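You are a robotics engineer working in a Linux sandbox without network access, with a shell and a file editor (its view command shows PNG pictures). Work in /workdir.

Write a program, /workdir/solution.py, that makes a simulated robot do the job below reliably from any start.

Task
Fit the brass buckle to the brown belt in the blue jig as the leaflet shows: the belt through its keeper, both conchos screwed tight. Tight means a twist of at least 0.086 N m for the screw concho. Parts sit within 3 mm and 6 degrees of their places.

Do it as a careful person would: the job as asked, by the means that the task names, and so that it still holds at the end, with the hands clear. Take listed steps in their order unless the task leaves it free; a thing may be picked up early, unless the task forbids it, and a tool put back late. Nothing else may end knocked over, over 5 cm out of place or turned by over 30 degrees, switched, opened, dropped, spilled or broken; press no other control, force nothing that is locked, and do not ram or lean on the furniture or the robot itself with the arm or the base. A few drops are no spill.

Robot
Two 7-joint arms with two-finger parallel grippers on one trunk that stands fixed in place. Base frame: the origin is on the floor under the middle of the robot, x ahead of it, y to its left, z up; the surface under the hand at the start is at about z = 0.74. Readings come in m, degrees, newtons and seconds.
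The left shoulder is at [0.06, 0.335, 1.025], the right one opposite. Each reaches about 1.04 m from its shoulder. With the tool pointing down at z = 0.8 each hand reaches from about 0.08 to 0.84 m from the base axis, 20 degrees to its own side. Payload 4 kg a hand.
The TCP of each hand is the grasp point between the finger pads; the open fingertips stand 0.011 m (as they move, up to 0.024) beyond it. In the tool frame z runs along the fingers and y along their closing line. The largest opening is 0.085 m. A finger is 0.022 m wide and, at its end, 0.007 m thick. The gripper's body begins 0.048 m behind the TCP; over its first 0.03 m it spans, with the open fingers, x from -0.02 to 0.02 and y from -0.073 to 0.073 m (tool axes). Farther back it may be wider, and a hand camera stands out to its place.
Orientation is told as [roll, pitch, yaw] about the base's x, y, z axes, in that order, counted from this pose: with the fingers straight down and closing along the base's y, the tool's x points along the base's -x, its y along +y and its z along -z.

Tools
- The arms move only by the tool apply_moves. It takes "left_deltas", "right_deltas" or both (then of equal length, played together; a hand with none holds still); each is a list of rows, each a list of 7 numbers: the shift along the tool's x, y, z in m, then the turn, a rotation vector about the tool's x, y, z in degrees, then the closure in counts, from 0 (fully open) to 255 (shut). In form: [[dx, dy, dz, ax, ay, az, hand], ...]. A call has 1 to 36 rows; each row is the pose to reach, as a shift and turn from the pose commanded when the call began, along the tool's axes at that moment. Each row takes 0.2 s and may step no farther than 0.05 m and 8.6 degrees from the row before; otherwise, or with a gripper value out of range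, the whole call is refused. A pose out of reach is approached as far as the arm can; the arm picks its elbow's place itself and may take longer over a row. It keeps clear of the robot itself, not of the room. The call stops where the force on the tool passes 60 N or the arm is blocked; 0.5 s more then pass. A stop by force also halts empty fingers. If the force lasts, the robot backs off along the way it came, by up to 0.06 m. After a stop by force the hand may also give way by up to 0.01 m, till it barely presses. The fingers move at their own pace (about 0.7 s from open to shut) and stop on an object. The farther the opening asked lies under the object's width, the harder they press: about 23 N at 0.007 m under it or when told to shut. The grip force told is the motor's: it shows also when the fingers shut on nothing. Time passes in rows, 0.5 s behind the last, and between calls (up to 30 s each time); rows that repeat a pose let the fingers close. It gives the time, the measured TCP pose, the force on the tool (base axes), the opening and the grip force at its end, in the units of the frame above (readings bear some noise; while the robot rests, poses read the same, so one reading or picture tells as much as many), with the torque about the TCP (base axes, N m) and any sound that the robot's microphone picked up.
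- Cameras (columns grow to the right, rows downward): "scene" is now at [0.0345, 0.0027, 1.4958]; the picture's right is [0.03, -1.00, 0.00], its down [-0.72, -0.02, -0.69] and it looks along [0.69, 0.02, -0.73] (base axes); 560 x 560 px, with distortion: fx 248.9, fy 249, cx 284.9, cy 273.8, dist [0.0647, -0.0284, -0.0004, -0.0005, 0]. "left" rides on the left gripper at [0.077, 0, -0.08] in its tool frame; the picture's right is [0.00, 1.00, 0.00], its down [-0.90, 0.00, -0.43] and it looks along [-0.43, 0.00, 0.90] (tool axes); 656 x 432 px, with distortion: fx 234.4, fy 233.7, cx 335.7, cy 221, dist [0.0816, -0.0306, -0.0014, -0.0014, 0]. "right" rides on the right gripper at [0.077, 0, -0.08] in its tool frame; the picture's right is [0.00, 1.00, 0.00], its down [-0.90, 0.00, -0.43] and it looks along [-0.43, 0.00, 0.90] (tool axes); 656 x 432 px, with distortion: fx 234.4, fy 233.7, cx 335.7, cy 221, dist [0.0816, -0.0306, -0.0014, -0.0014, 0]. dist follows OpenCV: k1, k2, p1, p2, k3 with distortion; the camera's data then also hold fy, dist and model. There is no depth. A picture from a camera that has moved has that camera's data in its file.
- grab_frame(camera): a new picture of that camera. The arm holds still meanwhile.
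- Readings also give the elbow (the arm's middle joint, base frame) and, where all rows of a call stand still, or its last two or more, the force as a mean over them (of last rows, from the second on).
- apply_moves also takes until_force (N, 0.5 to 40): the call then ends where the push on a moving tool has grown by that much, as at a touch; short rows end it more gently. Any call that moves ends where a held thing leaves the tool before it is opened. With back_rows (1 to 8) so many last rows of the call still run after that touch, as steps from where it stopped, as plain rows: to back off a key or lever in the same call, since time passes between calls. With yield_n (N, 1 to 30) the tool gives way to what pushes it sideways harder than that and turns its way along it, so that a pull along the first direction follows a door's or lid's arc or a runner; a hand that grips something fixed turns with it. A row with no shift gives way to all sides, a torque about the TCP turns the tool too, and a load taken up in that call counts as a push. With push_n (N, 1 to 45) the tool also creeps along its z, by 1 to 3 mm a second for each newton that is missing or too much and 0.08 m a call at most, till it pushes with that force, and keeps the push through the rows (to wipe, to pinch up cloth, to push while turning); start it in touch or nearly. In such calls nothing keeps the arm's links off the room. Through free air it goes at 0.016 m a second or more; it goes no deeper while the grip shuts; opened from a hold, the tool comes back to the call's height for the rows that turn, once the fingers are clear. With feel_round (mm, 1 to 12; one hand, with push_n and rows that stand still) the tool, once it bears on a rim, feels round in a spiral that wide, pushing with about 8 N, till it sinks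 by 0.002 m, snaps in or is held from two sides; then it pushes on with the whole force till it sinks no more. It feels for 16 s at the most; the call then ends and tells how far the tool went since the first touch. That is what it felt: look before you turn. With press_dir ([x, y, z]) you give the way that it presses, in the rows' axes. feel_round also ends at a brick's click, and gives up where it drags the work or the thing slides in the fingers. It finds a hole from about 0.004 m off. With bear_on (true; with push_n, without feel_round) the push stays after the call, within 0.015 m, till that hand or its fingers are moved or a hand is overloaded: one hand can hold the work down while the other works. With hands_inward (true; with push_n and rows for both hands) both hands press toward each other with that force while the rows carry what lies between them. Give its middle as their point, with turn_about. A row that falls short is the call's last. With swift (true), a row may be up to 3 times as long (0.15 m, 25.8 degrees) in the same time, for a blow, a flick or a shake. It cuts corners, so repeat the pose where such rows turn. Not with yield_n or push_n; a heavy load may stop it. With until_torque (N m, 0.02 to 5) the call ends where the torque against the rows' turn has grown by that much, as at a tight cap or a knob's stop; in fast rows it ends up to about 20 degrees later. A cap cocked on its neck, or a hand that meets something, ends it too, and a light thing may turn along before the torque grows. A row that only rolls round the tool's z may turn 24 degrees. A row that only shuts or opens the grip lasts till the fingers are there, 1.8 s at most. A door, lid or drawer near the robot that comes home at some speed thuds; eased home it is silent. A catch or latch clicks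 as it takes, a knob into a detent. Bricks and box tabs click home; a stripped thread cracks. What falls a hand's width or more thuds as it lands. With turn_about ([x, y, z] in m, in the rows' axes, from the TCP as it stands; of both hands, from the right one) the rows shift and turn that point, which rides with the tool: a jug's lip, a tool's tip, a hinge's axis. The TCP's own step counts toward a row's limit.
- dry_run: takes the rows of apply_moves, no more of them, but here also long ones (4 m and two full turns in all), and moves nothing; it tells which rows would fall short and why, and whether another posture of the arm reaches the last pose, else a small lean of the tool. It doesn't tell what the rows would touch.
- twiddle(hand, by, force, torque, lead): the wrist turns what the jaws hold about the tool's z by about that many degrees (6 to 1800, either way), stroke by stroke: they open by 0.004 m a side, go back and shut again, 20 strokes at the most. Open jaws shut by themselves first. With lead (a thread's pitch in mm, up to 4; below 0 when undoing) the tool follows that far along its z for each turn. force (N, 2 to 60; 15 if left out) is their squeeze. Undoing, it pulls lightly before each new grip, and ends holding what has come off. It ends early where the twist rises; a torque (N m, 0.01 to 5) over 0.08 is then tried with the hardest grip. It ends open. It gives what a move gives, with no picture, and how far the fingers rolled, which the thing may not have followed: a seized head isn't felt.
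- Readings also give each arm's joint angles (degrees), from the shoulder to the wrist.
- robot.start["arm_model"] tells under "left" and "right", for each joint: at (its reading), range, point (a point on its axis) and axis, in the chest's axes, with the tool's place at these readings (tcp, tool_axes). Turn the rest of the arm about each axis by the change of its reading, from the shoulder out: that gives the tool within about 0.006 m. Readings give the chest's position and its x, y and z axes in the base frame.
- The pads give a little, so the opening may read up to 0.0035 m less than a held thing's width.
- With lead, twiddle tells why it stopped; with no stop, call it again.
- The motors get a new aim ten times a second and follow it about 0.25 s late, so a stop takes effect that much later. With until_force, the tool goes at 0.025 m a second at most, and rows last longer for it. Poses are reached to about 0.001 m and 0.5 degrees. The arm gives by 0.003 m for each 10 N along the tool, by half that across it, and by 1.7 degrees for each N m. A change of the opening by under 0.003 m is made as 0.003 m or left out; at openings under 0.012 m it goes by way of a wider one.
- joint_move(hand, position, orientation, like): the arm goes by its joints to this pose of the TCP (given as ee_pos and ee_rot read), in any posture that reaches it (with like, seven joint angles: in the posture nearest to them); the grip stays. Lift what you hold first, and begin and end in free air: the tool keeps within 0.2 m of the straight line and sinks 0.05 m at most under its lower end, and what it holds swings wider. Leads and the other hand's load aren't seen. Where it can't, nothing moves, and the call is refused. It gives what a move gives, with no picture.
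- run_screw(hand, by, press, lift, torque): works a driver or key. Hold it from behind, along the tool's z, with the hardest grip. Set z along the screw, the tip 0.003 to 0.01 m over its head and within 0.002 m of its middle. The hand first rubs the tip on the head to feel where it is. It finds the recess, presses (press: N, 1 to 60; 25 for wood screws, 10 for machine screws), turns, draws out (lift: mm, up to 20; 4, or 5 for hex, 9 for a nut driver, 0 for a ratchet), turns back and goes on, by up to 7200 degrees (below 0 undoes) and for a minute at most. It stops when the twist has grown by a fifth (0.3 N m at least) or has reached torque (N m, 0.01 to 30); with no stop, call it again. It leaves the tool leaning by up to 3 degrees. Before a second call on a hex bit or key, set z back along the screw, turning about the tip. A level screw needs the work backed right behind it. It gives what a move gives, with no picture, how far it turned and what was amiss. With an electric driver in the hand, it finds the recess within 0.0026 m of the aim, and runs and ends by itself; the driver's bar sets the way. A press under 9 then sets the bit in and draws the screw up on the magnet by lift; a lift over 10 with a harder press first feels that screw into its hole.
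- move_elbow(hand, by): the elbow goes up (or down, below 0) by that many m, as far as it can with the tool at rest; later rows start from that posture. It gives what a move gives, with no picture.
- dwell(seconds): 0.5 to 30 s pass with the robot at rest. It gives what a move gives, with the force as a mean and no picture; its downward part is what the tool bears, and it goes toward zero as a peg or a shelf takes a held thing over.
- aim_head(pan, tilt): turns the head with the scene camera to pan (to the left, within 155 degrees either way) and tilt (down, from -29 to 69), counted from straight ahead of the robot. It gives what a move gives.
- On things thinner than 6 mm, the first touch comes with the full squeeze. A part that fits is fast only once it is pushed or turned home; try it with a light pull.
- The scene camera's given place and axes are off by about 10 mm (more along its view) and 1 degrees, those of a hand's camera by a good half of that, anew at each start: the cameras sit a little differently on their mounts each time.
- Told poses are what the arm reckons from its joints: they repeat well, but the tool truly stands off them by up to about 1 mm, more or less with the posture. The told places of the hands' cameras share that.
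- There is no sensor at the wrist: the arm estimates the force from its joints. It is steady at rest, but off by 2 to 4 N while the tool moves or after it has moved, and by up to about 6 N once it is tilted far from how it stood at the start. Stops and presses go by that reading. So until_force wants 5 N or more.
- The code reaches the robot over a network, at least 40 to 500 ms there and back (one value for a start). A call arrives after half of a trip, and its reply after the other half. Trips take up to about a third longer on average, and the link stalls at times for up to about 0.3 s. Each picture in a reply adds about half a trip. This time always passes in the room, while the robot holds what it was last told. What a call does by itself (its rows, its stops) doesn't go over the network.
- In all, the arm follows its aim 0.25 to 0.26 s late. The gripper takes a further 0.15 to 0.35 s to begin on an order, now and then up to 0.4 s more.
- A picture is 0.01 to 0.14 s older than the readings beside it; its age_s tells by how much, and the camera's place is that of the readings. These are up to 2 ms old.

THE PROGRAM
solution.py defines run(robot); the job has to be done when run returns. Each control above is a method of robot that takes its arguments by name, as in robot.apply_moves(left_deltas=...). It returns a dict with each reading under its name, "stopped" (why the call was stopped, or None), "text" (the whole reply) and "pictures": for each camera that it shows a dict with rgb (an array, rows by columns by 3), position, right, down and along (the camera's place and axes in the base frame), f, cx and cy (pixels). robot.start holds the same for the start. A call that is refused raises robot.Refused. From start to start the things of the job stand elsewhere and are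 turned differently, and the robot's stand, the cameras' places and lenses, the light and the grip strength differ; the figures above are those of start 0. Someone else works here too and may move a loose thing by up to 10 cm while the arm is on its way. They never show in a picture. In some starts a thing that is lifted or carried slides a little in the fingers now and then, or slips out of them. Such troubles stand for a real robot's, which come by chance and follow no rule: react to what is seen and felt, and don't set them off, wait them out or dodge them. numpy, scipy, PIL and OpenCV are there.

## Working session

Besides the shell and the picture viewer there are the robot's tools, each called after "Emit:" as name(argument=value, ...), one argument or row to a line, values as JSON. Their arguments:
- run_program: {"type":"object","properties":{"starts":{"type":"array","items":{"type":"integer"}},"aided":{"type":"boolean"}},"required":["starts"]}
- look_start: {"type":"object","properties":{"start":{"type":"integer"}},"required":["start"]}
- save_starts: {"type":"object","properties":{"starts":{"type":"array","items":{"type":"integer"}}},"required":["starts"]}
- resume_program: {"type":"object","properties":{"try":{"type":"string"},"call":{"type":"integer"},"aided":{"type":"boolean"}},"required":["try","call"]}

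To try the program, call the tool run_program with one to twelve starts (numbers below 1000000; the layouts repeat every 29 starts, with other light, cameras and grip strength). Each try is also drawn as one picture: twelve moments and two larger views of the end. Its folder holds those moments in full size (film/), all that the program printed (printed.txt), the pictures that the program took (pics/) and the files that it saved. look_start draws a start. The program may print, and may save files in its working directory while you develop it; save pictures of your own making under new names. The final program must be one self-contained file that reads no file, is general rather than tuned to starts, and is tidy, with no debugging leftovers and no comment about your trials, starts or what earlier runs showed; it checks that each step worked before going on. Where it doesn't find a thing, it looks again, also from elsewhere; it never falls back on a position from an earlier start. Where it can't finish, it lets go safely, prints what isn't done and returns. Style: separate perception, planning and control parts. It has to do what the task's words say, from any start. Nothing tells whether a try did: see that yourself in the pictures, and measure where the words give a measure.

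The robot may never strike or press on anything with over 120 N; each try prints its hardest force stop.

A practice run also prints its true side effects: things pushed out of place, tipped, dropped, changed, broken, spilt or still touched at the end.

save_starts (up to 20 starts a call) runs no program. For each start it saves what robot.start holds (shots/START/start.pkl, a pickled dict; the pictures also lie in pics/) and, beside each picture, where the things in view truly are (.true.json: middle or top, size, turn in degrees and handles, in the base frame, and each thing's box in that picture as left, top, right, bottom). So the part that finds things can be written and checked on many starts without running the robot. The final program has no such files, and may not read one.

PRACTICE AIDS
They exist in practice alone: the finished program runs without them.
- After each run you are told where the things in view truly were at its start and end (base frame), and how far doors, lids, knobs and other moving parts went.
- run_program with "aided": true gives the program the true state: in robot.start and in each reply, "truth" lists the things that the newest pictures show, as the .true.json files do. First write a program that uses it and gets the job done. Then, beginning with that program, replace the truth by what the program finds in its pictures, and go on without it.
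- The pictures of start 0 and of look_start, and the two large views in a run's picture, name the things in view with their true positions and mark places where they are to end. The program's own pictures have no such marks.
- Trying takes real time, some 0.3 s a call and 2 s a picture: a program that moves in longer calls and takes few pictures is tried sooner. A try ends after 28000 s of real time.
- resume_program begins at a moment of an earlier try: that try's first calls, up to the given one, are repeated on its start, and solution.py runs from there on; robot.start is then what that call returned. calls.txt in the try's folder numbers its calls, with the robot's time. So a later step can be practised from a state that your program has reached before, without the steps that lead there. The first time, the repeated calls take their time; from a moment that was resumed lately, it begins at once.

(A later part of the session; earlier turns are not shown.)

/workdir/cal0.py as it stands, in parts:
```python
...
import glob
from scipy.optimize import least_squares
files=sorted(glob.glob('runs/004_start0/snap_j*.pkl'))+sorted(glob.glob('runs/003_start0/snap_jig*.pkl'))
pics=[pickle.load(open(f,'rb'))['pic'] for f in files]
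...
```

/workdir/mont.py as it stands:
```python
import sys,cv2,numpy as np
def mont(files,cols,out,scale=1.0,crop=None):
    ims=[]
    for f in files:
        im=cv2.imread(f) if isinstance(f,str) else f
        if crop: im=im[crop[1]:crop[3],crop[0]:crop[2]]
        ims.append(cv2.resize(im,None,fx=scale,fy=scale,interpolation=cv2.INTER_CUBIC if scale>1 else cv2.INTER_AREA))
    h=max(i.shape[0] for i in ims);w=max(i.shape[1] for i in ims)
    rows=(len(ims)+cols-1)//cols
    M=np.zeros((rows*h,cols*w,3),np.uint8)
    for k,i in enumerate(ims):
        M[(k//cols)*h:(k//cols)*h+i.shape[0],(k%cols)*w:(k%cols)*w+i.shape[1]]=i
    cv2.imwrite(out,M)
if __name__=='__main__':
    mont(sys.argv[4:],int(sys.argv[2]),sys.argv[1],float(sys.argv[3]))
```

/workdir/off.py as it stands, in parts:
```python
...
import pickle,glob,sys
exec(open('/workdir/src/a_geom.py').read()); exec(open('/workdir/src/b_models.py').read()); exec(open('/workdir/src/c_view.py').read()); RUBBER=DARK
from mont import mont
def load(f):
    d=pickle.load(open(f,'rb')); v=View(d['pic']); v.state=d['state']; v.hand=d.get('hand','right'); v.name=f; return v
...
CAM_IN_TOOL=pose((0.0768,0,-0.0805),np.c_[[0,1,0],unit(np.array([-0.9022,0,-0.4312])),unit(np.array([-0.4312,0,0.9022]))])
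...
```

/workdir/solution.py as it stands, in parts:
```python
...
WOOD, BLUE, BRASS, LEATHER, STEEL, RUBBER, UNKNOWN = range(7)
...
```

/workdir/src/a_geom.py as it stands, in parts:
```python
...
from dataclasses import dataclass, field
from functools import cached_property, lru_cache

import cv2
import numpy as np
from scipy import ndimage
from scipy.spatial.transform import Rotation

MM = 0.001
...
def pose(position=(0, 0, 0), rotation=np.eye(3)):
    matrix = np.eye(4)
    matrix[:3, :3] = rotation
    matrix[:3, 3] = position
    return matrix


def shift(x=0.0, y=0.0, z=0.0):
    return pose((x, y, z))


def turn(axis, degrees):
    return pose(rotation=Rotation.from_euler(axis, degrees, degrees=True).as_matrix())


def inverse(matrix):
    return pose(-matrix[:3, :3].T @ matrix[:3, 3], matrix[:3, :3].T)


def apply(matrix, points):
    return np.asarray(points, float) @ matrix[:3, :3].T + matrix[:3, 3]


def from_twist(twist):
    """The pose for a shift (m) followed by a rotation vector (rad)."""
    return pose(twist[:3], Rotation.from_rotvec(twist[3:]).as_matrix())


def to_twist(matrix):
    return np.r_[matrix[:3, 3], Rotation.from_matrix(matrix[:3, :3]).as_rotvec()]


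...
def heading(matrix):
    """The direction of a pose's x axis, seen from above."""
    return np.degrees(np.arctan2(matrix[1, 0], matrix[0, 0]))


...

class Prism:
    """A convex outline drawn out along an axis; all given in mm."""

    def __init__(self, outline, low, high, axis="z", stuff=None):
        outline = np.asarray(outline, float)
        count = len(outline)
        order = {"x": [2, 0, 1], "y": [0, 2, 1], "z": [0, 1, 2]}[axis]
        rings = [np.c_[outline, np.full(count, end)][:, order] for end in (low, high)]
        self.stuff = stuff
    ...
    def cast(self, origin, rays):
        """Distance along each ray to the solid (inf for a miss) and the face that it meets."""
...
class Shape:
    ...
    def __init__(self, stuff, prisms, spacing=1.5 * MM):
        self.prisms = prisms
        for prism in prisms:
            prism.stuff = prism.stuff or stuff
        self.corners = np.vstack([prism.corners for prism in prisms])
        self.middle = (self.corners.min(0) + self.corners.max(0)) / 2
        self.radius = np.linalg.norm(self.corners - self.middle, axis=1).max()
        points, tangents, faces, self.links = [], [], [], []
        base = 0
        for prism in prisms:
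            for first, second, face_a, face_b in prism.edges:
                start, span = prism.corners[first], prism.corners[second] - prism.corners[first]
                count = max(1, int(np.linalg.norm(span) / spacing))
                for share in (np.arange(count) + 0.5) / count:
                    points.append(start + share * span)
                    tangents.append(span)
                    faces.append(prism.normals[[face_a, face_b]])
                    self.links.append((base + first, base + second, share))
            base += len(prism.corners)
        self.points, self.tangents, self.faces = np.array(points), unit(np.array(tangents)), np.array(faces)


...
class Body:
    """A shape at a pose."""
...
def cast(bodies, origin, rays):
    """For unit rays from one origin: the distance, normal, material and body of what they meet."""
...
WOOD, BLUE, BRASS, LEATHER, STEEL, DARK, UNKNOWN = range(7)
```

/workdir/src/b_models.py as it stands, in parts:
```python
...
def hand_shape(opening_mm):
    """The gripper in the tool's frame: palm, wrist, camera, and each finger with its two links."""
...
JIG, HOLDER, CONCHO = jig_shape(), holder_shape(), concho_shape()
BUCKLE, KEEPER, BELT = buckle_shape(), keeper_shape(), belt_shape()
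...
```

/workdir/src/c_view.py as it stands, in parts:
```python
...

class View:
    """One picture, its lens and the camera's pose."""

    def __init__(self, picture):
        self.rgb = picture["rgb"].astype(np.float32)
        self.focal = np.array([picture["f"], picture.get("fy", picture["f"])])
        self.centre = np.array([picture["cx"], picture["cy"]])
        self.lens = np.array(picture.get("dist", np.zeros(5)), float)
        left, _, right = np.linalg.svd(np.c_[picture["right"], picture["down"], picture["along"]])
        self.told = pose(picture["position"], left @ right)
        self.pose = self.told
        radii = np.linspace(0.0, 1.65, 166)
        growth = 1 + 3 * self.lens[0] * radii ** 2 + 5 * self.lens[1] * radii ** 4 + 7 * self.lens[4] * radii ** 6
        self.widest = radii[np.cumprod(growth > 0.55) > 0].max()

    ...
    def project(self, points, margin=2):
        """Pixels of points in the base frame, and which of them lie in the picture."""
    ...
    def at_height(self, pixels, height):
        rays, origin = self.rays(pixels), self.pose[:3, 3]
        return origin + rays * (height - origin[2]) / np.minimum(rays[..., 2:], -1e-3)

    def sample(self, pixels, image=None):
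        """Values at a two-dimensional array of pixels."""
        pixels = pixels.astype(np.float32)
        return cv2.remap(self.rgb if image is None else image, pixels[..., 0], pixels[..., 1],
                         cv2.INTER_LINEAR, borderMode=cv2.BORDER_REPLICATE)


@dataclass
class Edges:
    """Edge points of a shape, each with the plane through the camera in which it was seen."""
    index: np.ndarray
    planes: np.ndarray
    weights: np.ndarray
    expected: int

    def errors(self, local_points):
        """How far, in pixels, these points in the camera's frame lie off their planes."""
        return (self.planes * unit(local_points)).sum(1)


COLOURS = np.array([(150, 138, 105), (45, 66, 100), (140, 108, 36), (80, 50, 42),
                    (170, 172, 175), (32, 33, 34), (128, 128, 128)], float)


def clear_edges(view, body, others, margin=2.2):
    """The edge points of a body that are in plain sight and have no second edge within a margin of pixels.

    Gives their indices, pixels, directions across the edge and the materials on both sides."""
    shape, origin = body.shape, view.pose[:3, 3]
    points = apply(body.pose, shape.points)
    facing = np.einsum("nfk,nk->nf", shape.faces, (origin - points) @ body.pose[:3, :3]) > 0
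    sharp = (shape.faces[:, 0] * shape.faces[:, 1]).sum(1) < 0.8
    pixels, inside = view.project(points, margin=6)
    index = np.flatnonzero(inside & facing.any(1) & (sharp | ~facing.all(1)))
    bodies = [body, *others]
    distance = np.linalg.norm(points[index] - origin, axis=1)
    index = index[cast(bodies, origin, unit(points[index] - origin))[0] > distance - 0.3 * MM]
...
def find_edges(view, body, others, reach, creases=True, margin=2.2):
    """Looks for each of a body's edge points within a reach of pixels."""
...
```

View /workdir/v/m.png

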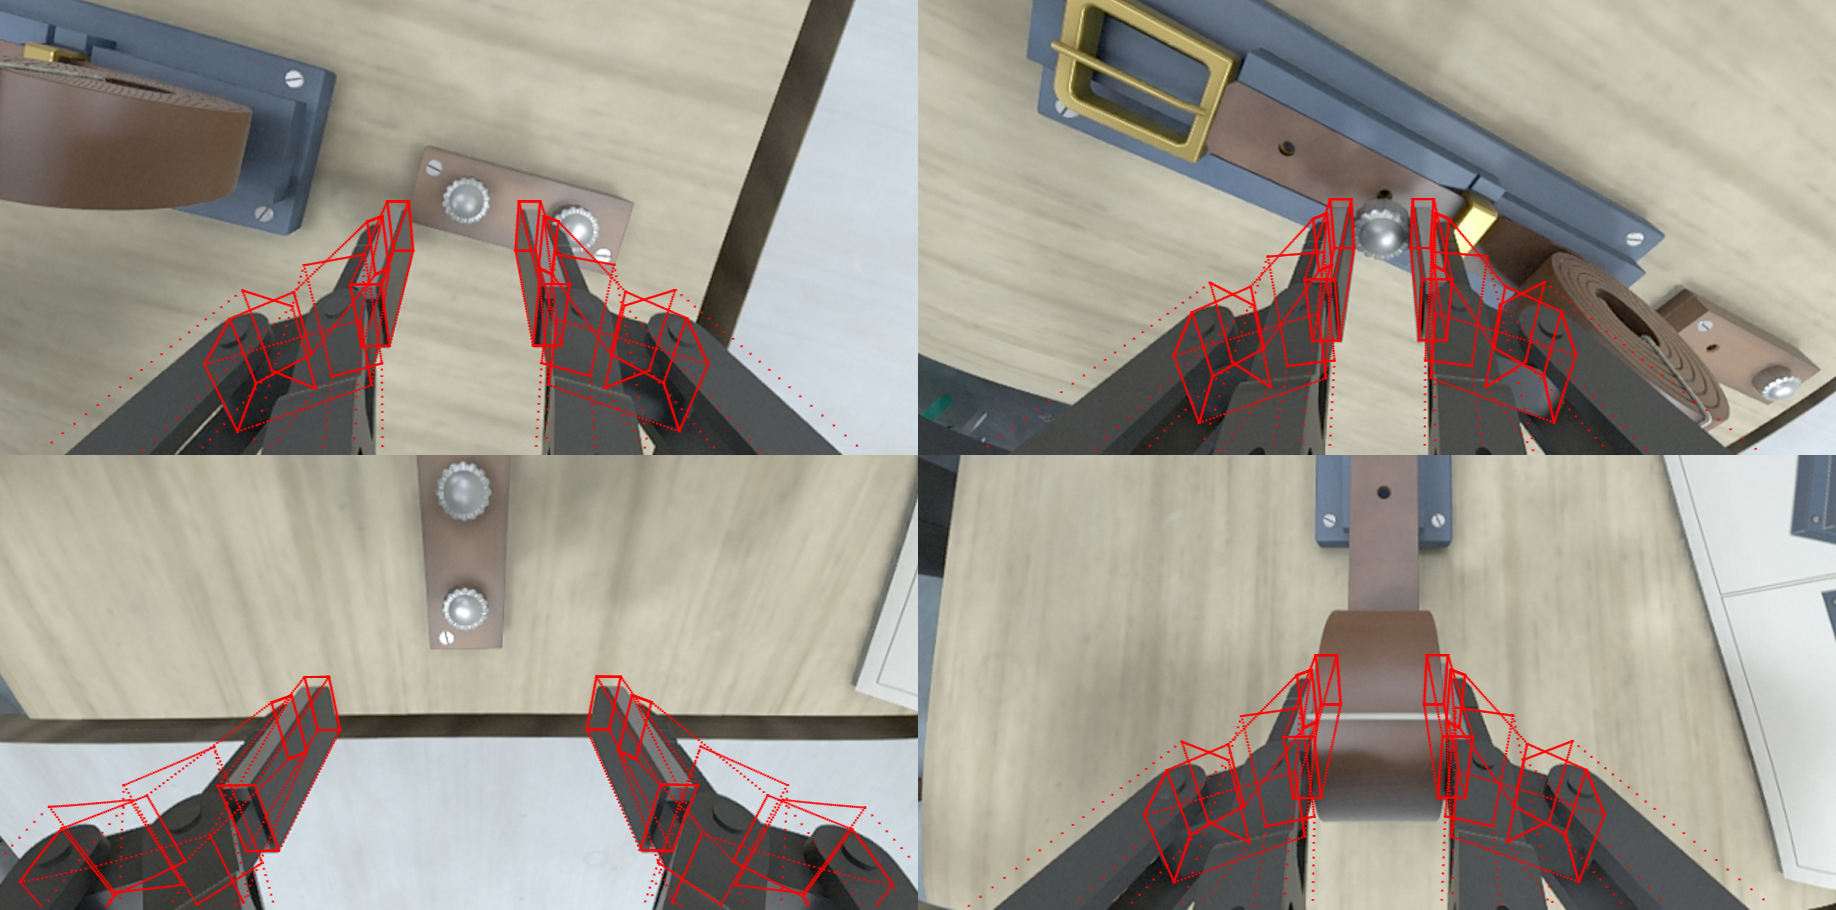

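```bash
cd /workdir && python3 - <<'E'
s=open('src/c_view.py').read()
s=s.replace('''    """One picture, its lens and the camera's pose."""

    def __init__(self, picture):
''','''    """One picture, its lens, the camera's pose and the robot's own parts that stand in the way."""

    def __init__(self, picture):
''')
s=s.replace('''        self.pose = self.told
''','''        self.pose = self.told
        self.screens = []
''')
s=s.replace('''                         cv2.INTER_LINEAR, borderMode=cv2.BORDER_REPLICATE)

''','''                         cv2.INTER_LINEAR, borderMode=cv2.BORDER_REPLICATE)

    def covered(self, bodies):
        """The pixels that these bodies take up, with a little to spare."""
        rows, columns = self.rgb.shape[:2]
        pixels = grid(np.arange(1, columns, 3), np.arange(1, rows, 3))
        hit = (self.cast(bodies, pixels.reshape(-1, 2))[3] >= 0).reshape(pixels.shape[:2])
        mask = cv2.resize(hit.astype(np.uint8), (columns, rows), interpolation=cv2.INTER_NEAREST)
        return cv2.dilate(mask, np.ones((5, 5), np.uint8)) > 0

    @cached_property
    def tints(self):
        """How much redder, yellower and brighter each pixel is than the table's wood (as logarithms)."""
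        logs = np.log(cv2.GaussianBlur(self.rgb, (0, 0), 0.7) + 8)
        tints = np.dstack([logs[..., 0] - logs[..., 1], logs[..., 1] - logs[..., 2], logs[..., 1]])
        spots = grid(np.arange(0.42, 0.85, 0.008), np.arange(-0.45, 0.55, 0.008)).reshape(-1, 2)
        pixels, inside = self.project(np.c_[spots, np.full(len(spots), TABLE)])
        seen = tints[tuple(pixels[inside].astype(int).T[::-1])]
        woody = seen[(np.abs(seen - WOOD_TINT) < (0.13, 0.16, 0.6)).all(1)]
        return (tints - (np.median(woody, axis=0) if len(woody) > 50 else WOOD_TINT)).astype(np.float32)

    def share(self, stuff):
        """How much each pixel looks like a material, from 0 to 1."""
        red, yellow, bright = np.moveaxis(self.tints, 2, 0)
        tests = {BRASS: lambda: [(yellow - 1.2 * red, 0.08, 0.24), (yellow, -0.04, 0.08)],
                 LEATHER: lambda: [(red - 0.6 * yellow, 0.06, 0.15), (red, 0.0, 0.07)],
                 BLUE: lambda: [(-yellow, 0.25, 0.35), (-red, 0.08, 0.17)],
                 STEEL: lambda: [(-yellow, 0.04, 0.12), (bright, -0.6, -0.35), (-np.abs(red + 0.06), -0.14, -0.08)],
                 WOOD: lambda: [(-np.abs(yellow), -0.17, -0.1), (-np.abs(red), -0.11, -0.06)]}[stuff]()
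        return np.min([np.clip((value - low) / (high - low), 0, 1) for value, low, high in tests], axis=0)

''')
s=s.replace('''class View:''','''TABLE = 0.74
WOOD_TINT = np.array([0.08, 0.22, 5.05])


class View:''',1)
open('src/c_view.py','w').write(s)
s=open('src/a_geom.py').read()
s=s.replace('''class Prism:''','''def grid(xs, ys):
    return np.stack(np.meshgrid(xs, ys), -1)


class Prism:''',1)
s=s.replace('''        self.prisms = prisms
        for prism''','''        self.stuff, self.prisms = stuff, prisms
        for prism''')
s=s.replace('''            prism.stuff = prism.stuff or stuff''','''            prism.stuff = stuff if prism.stuff is None else prism.stuff''')
s=s.replace('''        points, tangents, faces, self.links = [], [], [], []''','''        points, tangents, faces, self.links = [], [], [], []''')
open('src/a_geom.py','w').write(s)
E
cat > src/d_find.py <<'E'


# ============================================================== perception: finding things

def stencil(view, body, zoom):
    """A body's outline as a kernel that scores 1 where just that outline is filled, and its corner's pixel."""
    points = apply(body.pose, body.shape.corners)
    pixels, inside = view.project(points, margin=-150)
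    if not inside.all():
        return None, None
    distance = np.linalg.norm(points[0] - view.pose[:3, 3])
    rim = int(np.ceil(zoom * max(2.5, 4 * MM * view.focal[0] / distance)))
    corner = pixels.min(0) - (rim + 1) / zoom
    pixels = (pixels - corner) * zoom
    mask = np.zeros(np.ceil(pixels.max(0)).astype(int)[::-1] + rim + 2, np.uint8)
    ends = np.cumsum([len(prism.corners) for prism in body.shape.prisms])
    for outline in np.split(np.round(pixels * 16).astype(np.int32), ends[:-1]):
        cv2.fillConvexPoly(mask, cv2.convexHull(outline), 1, shift=4)
    ring = (cv2.distanceTransform(1 - mask, cv2.DIST_L2, 3) <= rim) & (mask == 0)
    return (mask / mask.sum() - ring / ring.sum()).astype(np.float32), corner


def slide(view, evidence, body, leeway):
    """Moves a body level, by up to a leeway, to where its outline covers the evidence best: score and pose."""
    middle = apply(body.pose, body.shape.middle)
    scale = view.focal[0] / np.linalg.norm(middle - view.pose[:3, 3])
    zoom = 55 / (body.shape.radius * scale)
    kernel, corner = stencil(view, body, zoom)
    if kernel is None:
        return -1.0, body.pose
    spare = int(np.ceil(leeway * scale * zoom))
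    window = np.c_[np.eye(2) / zoom, corner - spare / zoom]
    patch = cv2.warpAffine(evidence, window, tuple(np.add(kernel.shape[::-1], 2 * spare).tolist()),
                           flags=cv2.INTER_LINEAR | cv2.WARP_INVERSE_MAP, borderValue=0.5)
    _, score, _, spot = cv2.minMaxLoc(cv2.matchTemplate(patch, kernel, cv2.TM_CCORR))
    pixel = view.project(middle, margin=-150)[0] + (np.array(spot) - spare) / zoom
    return score, pose(view.at_height(pixel, middle[2]) - middle) @ body.pose


def search(view, shape, rests, period, area, known=()):
    """Where a shape may lie, best first, as (score, pose).

    rests are its possible poses on the z axis, period is the turn after which it looks the same, area is a
    test on places, and the known bodies are not taken for it."""
    hidden = view.covered([*view.screens, *known])
    evidence = np.where(hidden, 0.5, view.share(shape.stuff)).astype(np.float32)
    count, _, stats, centres = cv2.connectedComponentsWithStats((evidence > 0.6).astype(np.uint8))
    found = []
    for index, rest in product(range(1, count), rests):
        middle = apply(rest, shape.middle)
        spot = view.at_height(centres[index], middle[2])
        pixel = np.linalg.norm(spot - view.pose[:3, 3]) / view.focal[0]
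        extent = stats[index, 2:4].max() * pixel
        if not (area(spot) and 0.45 * shape.radius < extent < 0.6 and stats[index, 4] >= 5):
            continue

        def turned(about, angle, start):
            return Body(shape, pose(about) @ turn("z", angle) @ pose(-about) @ start)

        start = pose(spot - middle) @ rest
        leeway = min(max(0.5 * shape.radius, 0.5 * extent), 0.1)
        trials = [slide(view, evidence, turned(spot, angle, start), leeway) for angle in range(0, period, 12)]
        best = max(trials, key=lambda trial: trial[0])
        for step in (4.0, 1.3) if best[0] > 0.25 else ():
            about = apply(best[1], shape.middle)
            best = max((slide(view, evidence, turned(about, side * step, best[1]), 0.15 * shape.radius)
                        for side in range(-2, 3)), key=lambda trial: trial[0])
        found.append(best)
    return sorted(found, key=lambda trial: -trial[0])


@dataclass
class Fit:
    """A pose drawn onto a picture's edges; match is the share of the expected edges that were found on it."""
    pose: np.ndarray
    covariance: np.ndarray
    match: float


def fit(views, body, others, spread, frame=None, slack=4 * MM):
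    """Draws a body onto its edges in some pictures.

    spread tells how far it may be off, as shifts (mm) and turns (degrees) in a frame, by default the base's
    axes at the body's middle; slack is how far from the outline the edges are first looked for."""
    middle = apply(body.pose, body.shape.middle)
    frame = pose(middle) if frame is None else frame
    prior = np.r_[np.array(spread[:3]) * MM, np.radians(spread[3:])] ** -2.0
    scales = [view.focal[0] / np.linalg.norm(middle - view.pose[:3, 3]) for view in views]
    widest = max(slack * max(scales), 2.0)
    reaches = np.r_[widest, np.geomspace(widest, 1.5, 3 + int(widest / 2.5)), 1.5]
    twist, local = np.zeros(6), inverse(frame) @ body.pose
    for reach in reaches:
        moved = frame @ from_twist(twist)
        weight, pull, matched, expected = np.diag(prior), prior * twist, 0, 0
        for view in views:
            edges = find_edges(view, Body(body.shape, moved @ local), [*view.screens, *others], reach, reach <= 3)
            to_camera = inverse(view.pose) @ moved
            points = apply(local, body.shape.points[edges.index])
            seen = apply(to_camera, points)
            errors = edges.errors(seen)
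            slopes = edges.planes / np.linalg.norm(seen, axis=1, keepdims=True) @ to_camera[:3, :3]
            slopes = np.c_[slopes, np.cross(points, slopes)]
            # Neighbouring edge points err alike, so a picture counts as a few dozen readings at most.
            trust = edges.weights / (1 + (errors / (0.3 * reach)) ** 2) / 0.3 ** 2 / max(1.0, len(errors) / 40)
            weight, pull = weight + slopes.T @ (slopes * trust[:, None]), pull + slopes.T @ (trust * errors)
            matched, expected = matched + (np.abs(errors) < 0.9).sum(), expected + edges.expected
        twist = twist - np.linalg.solve(weight, pull)
    return Fit(frame @ from_twist(twist) @ local, np.linalg.inv(weight), matched / max(expected, 15))


def filling(view, body, others):
    """The share of a body's visible outline that has its material's colour; 0 if hardly any is in sight."""
    pixels, inside = view.project(apply(body.pose, body.shape.points))
    if inside.sum() < 10:
        return 0.0
    low, high = pixels[inside].min(0), pixels[inside].max(0)
    pixels = grid(*np.linspace(low, high, 70).T).reshape(-1, 2)
    _, _, stuff, owner = view.cast([body, *view.screens, *others], pixels)
    own = pixels[(owner == 0) & (stuff == body.shape.stuff)]
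    return float(view.sample(own[None], view.share(body.shape.stuff)).mean()) if len(own) > 30 else 0.0


def solve_mount(sightings, jig, doubt):
    """How a camera really sits on its mount and where the jig stands, from the jig as seen in several views.

    sightings are (view, fit in the jig's frame); doubt is how far the given jig may be off sideways.
    Also gives the middling error of the sightings, in their own standard deviations."""
    wobble = np.diag(np.r_[[0.45 * MM] * 3, np.radians([0.1] * 3)] ** 2)
    items = [(view.told, inverse(view.pose) @ seen.pose,
              np.linalg.inv(np.linalg.cholesky(seen.covariance + wobble))) for view, seen in sightings]
    spread = np.r_[[8 * MM] * 3, np.radians([1.0] * 3), doubt, doubt, 0.7 * MM, doubt / 0.2]
    level = shift(*jig[:2, 3], TABLE) @ turn("z", heading(jig))

    def poses(values):
        values = values * spread
        return from_twist(values[:6]), level @ from_twist(np.r_[values[6:9], 0, 0, values[9]])

    def errors(values):
        mount, place = poses(values)
        return np.concatenate([values] + [whiten @ to_twist(inverse(place) @ told @ mount @ seen)
                                          for told, seen, whiten in items])

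    result = least_squares(errors, np.zeros(10), loss="soft_l1", f_scale=1.5)
    return (*poses(result.x), np.median(np.abs(result.fun[10:])))
E
python3 - <<'E'
s=open('/workdir/src/a_geom.py').read()
s=s.replace("from functools import cached_property, lru_cache\n","from functools import cached_property, lru_cache\nfrom itertools import product\n").replace("from scipy.spatial","from scipy.optimize import least_squares\nfrom scipy.spatial")
open('/workdir/src/a_geom.py','w').write(s)
s=open('/workdir/off.py').read().replace("; RUBBER=DARK","; exec(open('/workdir/src/d_find.py').read()); RUBBER=DARK"); open('/workdir/off.py','w').write(s)
E
cat > t.py <<'E'
from off import *
import json,time
def truth(s):
    T={}
    for c in ['scene','left','right']:
        for t in json.load(open(f'shots/{s}/pics/000_{c}.true.json'))['things']: T[t['name']]=t
    return T
area=lambda p: 0.35<p[0]<0.95 and abs(p[1])<0.7
for s in range(20):
    d=pickle.load(open(f'shots/{s}/start.pkl','rb')); T=truth(s)
    for c in ('scene','left'):
        v=View(d['pictures'][c])
        if c!='scene': v.screens=[Body(hand_shape(85),v.told@inverse(CAM_IN_TOOL))]
        t0=time.time(); out=[]; known=[]
        for name,sh,per,tn in (('jig',JIG,180,None),('belt',BELT,360,'drilled belt strap'),('hold',HOLDER,180,None),('buck',BUCKLE,360,'brass buckle'),('keep',KEEPER,180,'belt keeper')):
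            r=search(v,sh,[shift(z=0.74)],per,area,[k for k in known if k.shape.stuff==sh.stuff])
            if not r: out.append(name+' none'); continue
            sc,P=r[0]
            if sc>0.5: known.append(Body(sh,P))
            if tn: e=(P[:2,3]-T[tn]['centre'][:2])*1000; a=(heading(P)-T[tn]['yaw']+per/2)%per-per/2
            else:
                e=(P[:2,3]-[T['screw concho']['centre'][0],0])*1000; e[1]=(e[1]-(10 if name=='hold' else 0)+25)%50-25; a=(heading(P)+180)%180-90
            out.append(f"{name} {sc:.2f}/{r[1][0] if len(r)>1 else 0:.2f} {e[0]:4.0f} {e[1]:4.0f} {a:3.0f}")
        print(s,c[0],' | '.join(out),f'{time.time()-t0:.1f}s')
E
python3 t.py
```

```text
0 s jig 0.78/0.00   15   13  -1 | belt 0.77/0.49   13   10   1 | hold 0.66/0.43   90    8  -2 | buck 0.54/0.19   10   11   2 | keep 0.58/0.47   12   14  -3 1.2s
0 l jig 0.56/0.08    3    5   1 | belt 0.81/0.35    5    5   1 | hold 0.54/0.45    5    6   5 | buck 0.75/0.22    4    5   0 | keep 0.71/0.49    5    7   2 3.0s
1 s jig 0.81/0.08   -0   24  -2 | belt 0.84/0.47   -3  -23  -1 | hold 0.60/0.52   92  -24  -2 | buck 0.67/0.16    1  -20  -2 | keep 0.65/0.50    6  -20  -0 2.6s
1 l jig 0.70/0.08    6   10   2 | belt 0.85/0.45    4    9   0 | hold 0.50/0.49    5    6   5 | buck 0.74/0.22    6   11   0 | keep 0.73/0.48    8   13   1 2.5s
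2 s jig 0.74/0.00   -4   15   3 | belt 0.75/0.44   -1   14   0 | hold 0.67/0.40   67    5  -1 | buck 0.59/0.16   -4    7   2 | keep 0.65/0.48   -7    8   9 1.3s
2 l jig 0.05/-1.00  172    2  78 | belt 0.39/0.32  217  657 -122 | hold 0.50/0.41   70   24   1 | buck 0.82/0.17   -5   -5  -0 | keep 0.76/0.46   -9   -2  -1 1.9s
3 s jig 0.79/0.00   46  -18  -1 | belt 0.78/0.44   33  -18  -3 | hold 0.63/0.43  130  -22  -1 | buck 0.56/0.56   49  -12   1 | keep 0.67/0.49   38  -14   5 1.3s
3 l jig 0.76/0.00    1   -6   1 | belt 0.86/0.41   -3   -5  -0 | hold 0.53/0.49   -2   -7   2 | buck 0.78/0.22   -1   -5   0 | keep 0.78/0.47   -1   -4  -2 2.3s
4 s jig 0.83/0.00   16   -8   2 | belt 0.84/0.43   10  -14   2 | hold 0.60/0.51   73   -9   5 | buck 0.67/0.22    3  -10   1 | keep 0.65/0.51   14   -7   2 1.5s
4 l jig 0.71/0.14   -6    5   2 | belt 0.85/0.44   -3    5   0 | hold 0.54/0.49   -5    6   5 | buck 0.77/0.18   -2    2  -0 | keep 0.76/0.46   -8    4  -2 2.3s
5 s jig 0.73/0.00   -9   -7  -1 | belt 0.76/0.76   -9   -4  -0 | hold 0.65/0.40   62   11  -2 | buck 0.53/0.15   -9  -14   1 | keep 0.66/0.45   -7   -9   1 1.6s
5 l jig 0.66/0.00   -7    5   1 | belt 0.81/0.81   -6    5   1 | hold 0.56/0.47   -9   11   3 | buck 0.78/0.22   -6    5  -0 | keep 0.83/0.46   -6    4   2 3.0s
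6 s jig 0.73/0.00   -2   -0  -1 | belt 0.77/0.44   -3   -3   1 | hold 0.66/0.39   75  -13  -7 | buck 0.62/0.21   -3   -6   1 | keep 0.70/0.51   -3   -5   5 1.8s
6 l jig 0.49/0.24    2  -10   1 | belt 0.81/0.34   -2  -10   1 | hold 0.54/0.38   -3  -10   5 | buck 0.73/0.21   -4  -11   0 | keep 0.70/0.48   -4  -10   1 2.1s
7 s jig 0.76/0.00   13    9   1 | belt 0.74/0.47    9    7   1 | hold 0.65/0.42   85    9  -5 | buck 0.62/0.21    6    9  -0 | keep 0.69/0.49    8    9   5 1.7s
7 l jig 0.62/0.61    9  -11   1 | belt 0.84/0.40   10   -8   1 | hold 0.60/0.47   14  -14   3 | buck 0.82/0.22    8   -8  -0 | keep 0.81/0.47    6   -7   0 3.4s
8 s jig 0.80/0.00    6   -2  -2 | belt 0.80/0.45    4   -1  -1 | hold 0.48/0.45   87  -22 -26 | buck 0.69/0.23    4    0   0 | keep 0.73/0.52    6   -0  -4 2.1s
8 l jig 0.58/0.57   -9    5   3 | belt 0.79/0.32   -5    5  -1 | hold 0.50/0.42   -7    8   6 | buck 0.77/0.21   -4    1   0 | keep 0.77/0.48   -6   -0   0 2.0s
9 s jig 0.77/0.00   -5   -8  -2 | belt 0.80/0.50   -3   -4  -1 | hold 0.69/0.50   80   25  -7 | buck 0.61/0.17   -0   -9  -2 | keep 0.71/0.50   -1   -7  -4 1.6s
9 l jig 0.54/0.53    3   -4   2 | belt 0.83/0.45    1   -3   0 | hold 0.59/0.45    4   -6   3 | buck 0.81/0.22    1   -2   1 | keep 0.83/0.47    1   -2   0 2.2s
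10 s jig 0.73/0.07  -35   18   3 | belt 0.73/0.48  -27   14   3 | hold 0.68/0.38   25  -19   2 | buck 0.55/0.16  -38    2   3 | keep 0.64/0.47  -34    9   7 1.3s
10 l jig 0.22/0.09    2   -2  18 | belt 0.40/0.24  204  597 -160 | hold 0.48/0.43   76   23   2 | buck 0.76/0.19  -13   -4   0 | keep 0.47/0.44  -12  360 -77 1.7s
11 s jig 0.70/0.00  -34   -2   2 | belt 0.68/0.44  -33   -1   1 | hold 0.64/0.39   51   12  -3 | buck 0.50/0.19  -25  -10  -2 | keep 0.66/0.62  -27   -2  -1 1.5s
11 l jig 0.61/0.00   -3   -5   2 | belt 0.77/0.38   -5    3  -1 | hold 0.52/0.48   65  -14 -11 | buck 0.73/0.23   -4   -4   1 | keep 0.82/0.48   -2   -1   3 2.5s
12 s jig 0.77/0.00   -4   13  -1 | belt 0.79/0.45   -7   14  -1 | hold 0.64/0.46   76    6  -2 | buck 0.55/0.54   -3   11  -1 | keep 0.61/0.51   -7   11   4 1.7s
12 l jig 0.73/0.00    1    4  -1 | belt 0.89/0.44   -3    4   0 | hold 0.55/0.46   -2    2   3 | buck 0.67/0.20    1    7   0 | keep 0.77/0.48    1    5   0 2.2s
13 s jig 0.75/0.00    1   10   1 | belt 0.80/0.50   -3   11  -1 | hold 0.63/0.43   88    9  -1 | buck 0.54/0.20    1   10  -1 | keep 0.61/0.49    3   11 -10 2.1s
13 l jig 0.73/0.00    8   -5   2 | belt 0.85/0.35    8   -2   0 | hold 0.55/0.42    9   -2   3 | buck 0.79/0.22    8   -6   1 | keep 0.80/0.46    5   -6   0 2.2s
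14 s jig 0.79/0.00   -1   -9  -1 | belt 0.82/0.48   -1  -12   1 | hold 0.64/0.45   72  -10  -1 | buck 0.62/0.21   -3   -7  -0 | keep 0.69/0.50   -2   -6   5 1.5s
14 l jig 0.71/0.16   -7    1   1 | belt 0.84/0.49   -9    2  -1 | hold 0.52/0.47  -11    4   3 | buck 0.77/0.21   -8    1  -0 | keep 0.78/0.48   -7    3   1 2.9s
15 s jig 0.77/0.00   -4  -20  -1 | belt 0.81/0.42   -7  -19  -0 | hold 0.61/0.49   63   24 -18 | buck 0.57/0.56   -8  -21  -0 | keep 0.69/0.47   -6  -20  -2 1.4s
15 l jig 0.57/0.00   10   -3   3 | belt 0.86/0.32    5   -7   1 | hold 0.43/0.37  -16    7 -19 | buck 0.77/0.22    3   -4   1 | keep 0.49/0.49   -9  519  47 2.2s
16 s jig 0.76/0.00    4    1  -2 | belt 0.78/0.45    4   -0   0 | hold 0.56/0.46   78   11 -11 | buck 0.53/0.16    2   -1  -1 | keep 0.63/0.48    3   -0   2 1.7s
16 l jig 0.55/0.54   -8    2   1 | belt 0.83/0.49   -2    6   0 | hold 0.53/0.42   -4    9   5 | buck 0.56/0.21   -1   -2  -1 | keep 0.75/0.48   -5   -1  -2 2.4s
17 s jig 0.78/0.00  -12  -23  -2 | belt 0.80/0.47  -17   22   1 | hold 0.60/0.48   67  -12  -3 | buck 0.65/0.15  -17   30  -1 | keep 0.64/0.49  -14   34   7 1.9s
17 l jig 0.75/0.14    1   -5  -2 | belt 0.82/0.46   -1   -1  -1 | hold 0.57/0.47   -1   -3   2 | buck 0.81/0.21    2   -2  -1 | keep 0.80/0.47    5   -1   1 2.9s
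18 s jig 0.72/0.00  -18    2  -3 | belt 0.70/0.49  -13    3   0 | hold 0.66/0.40   58   22  -1 | buck 0.50/0.50  -17   -5  -1 | keep 0.63/0.46  -16   -4  -7 1.4s
18 l jig 0.45/0.00  -15    3  -6 | belt 0.76/0.40   -6    4   1 | hold 0.45/0.39  -11    6   9 | buck 0.73/0.22   -8    1  -1 | keep 0.75/0.48   -7    2  -2 2.2s
19 s jig 0.84/0.00   20   15   1 | belt 0.84/0.44   10   10  -0 | hold 0.59/0.53   97  -19  -2 | buck 0.63/0.18   12   23  -1 | keep 0.76/0.50    8   17  -1 1.4s
19 l jig 0.57/0.43   14   -3  -1 | belt 0.85/0.42    6   -3   1 | hold 0.60/0.44   10   -5   2 | buck 0.61/0.21    8    3  -1 | keep 0.84/0.48    6   -0   0 3.4s
```

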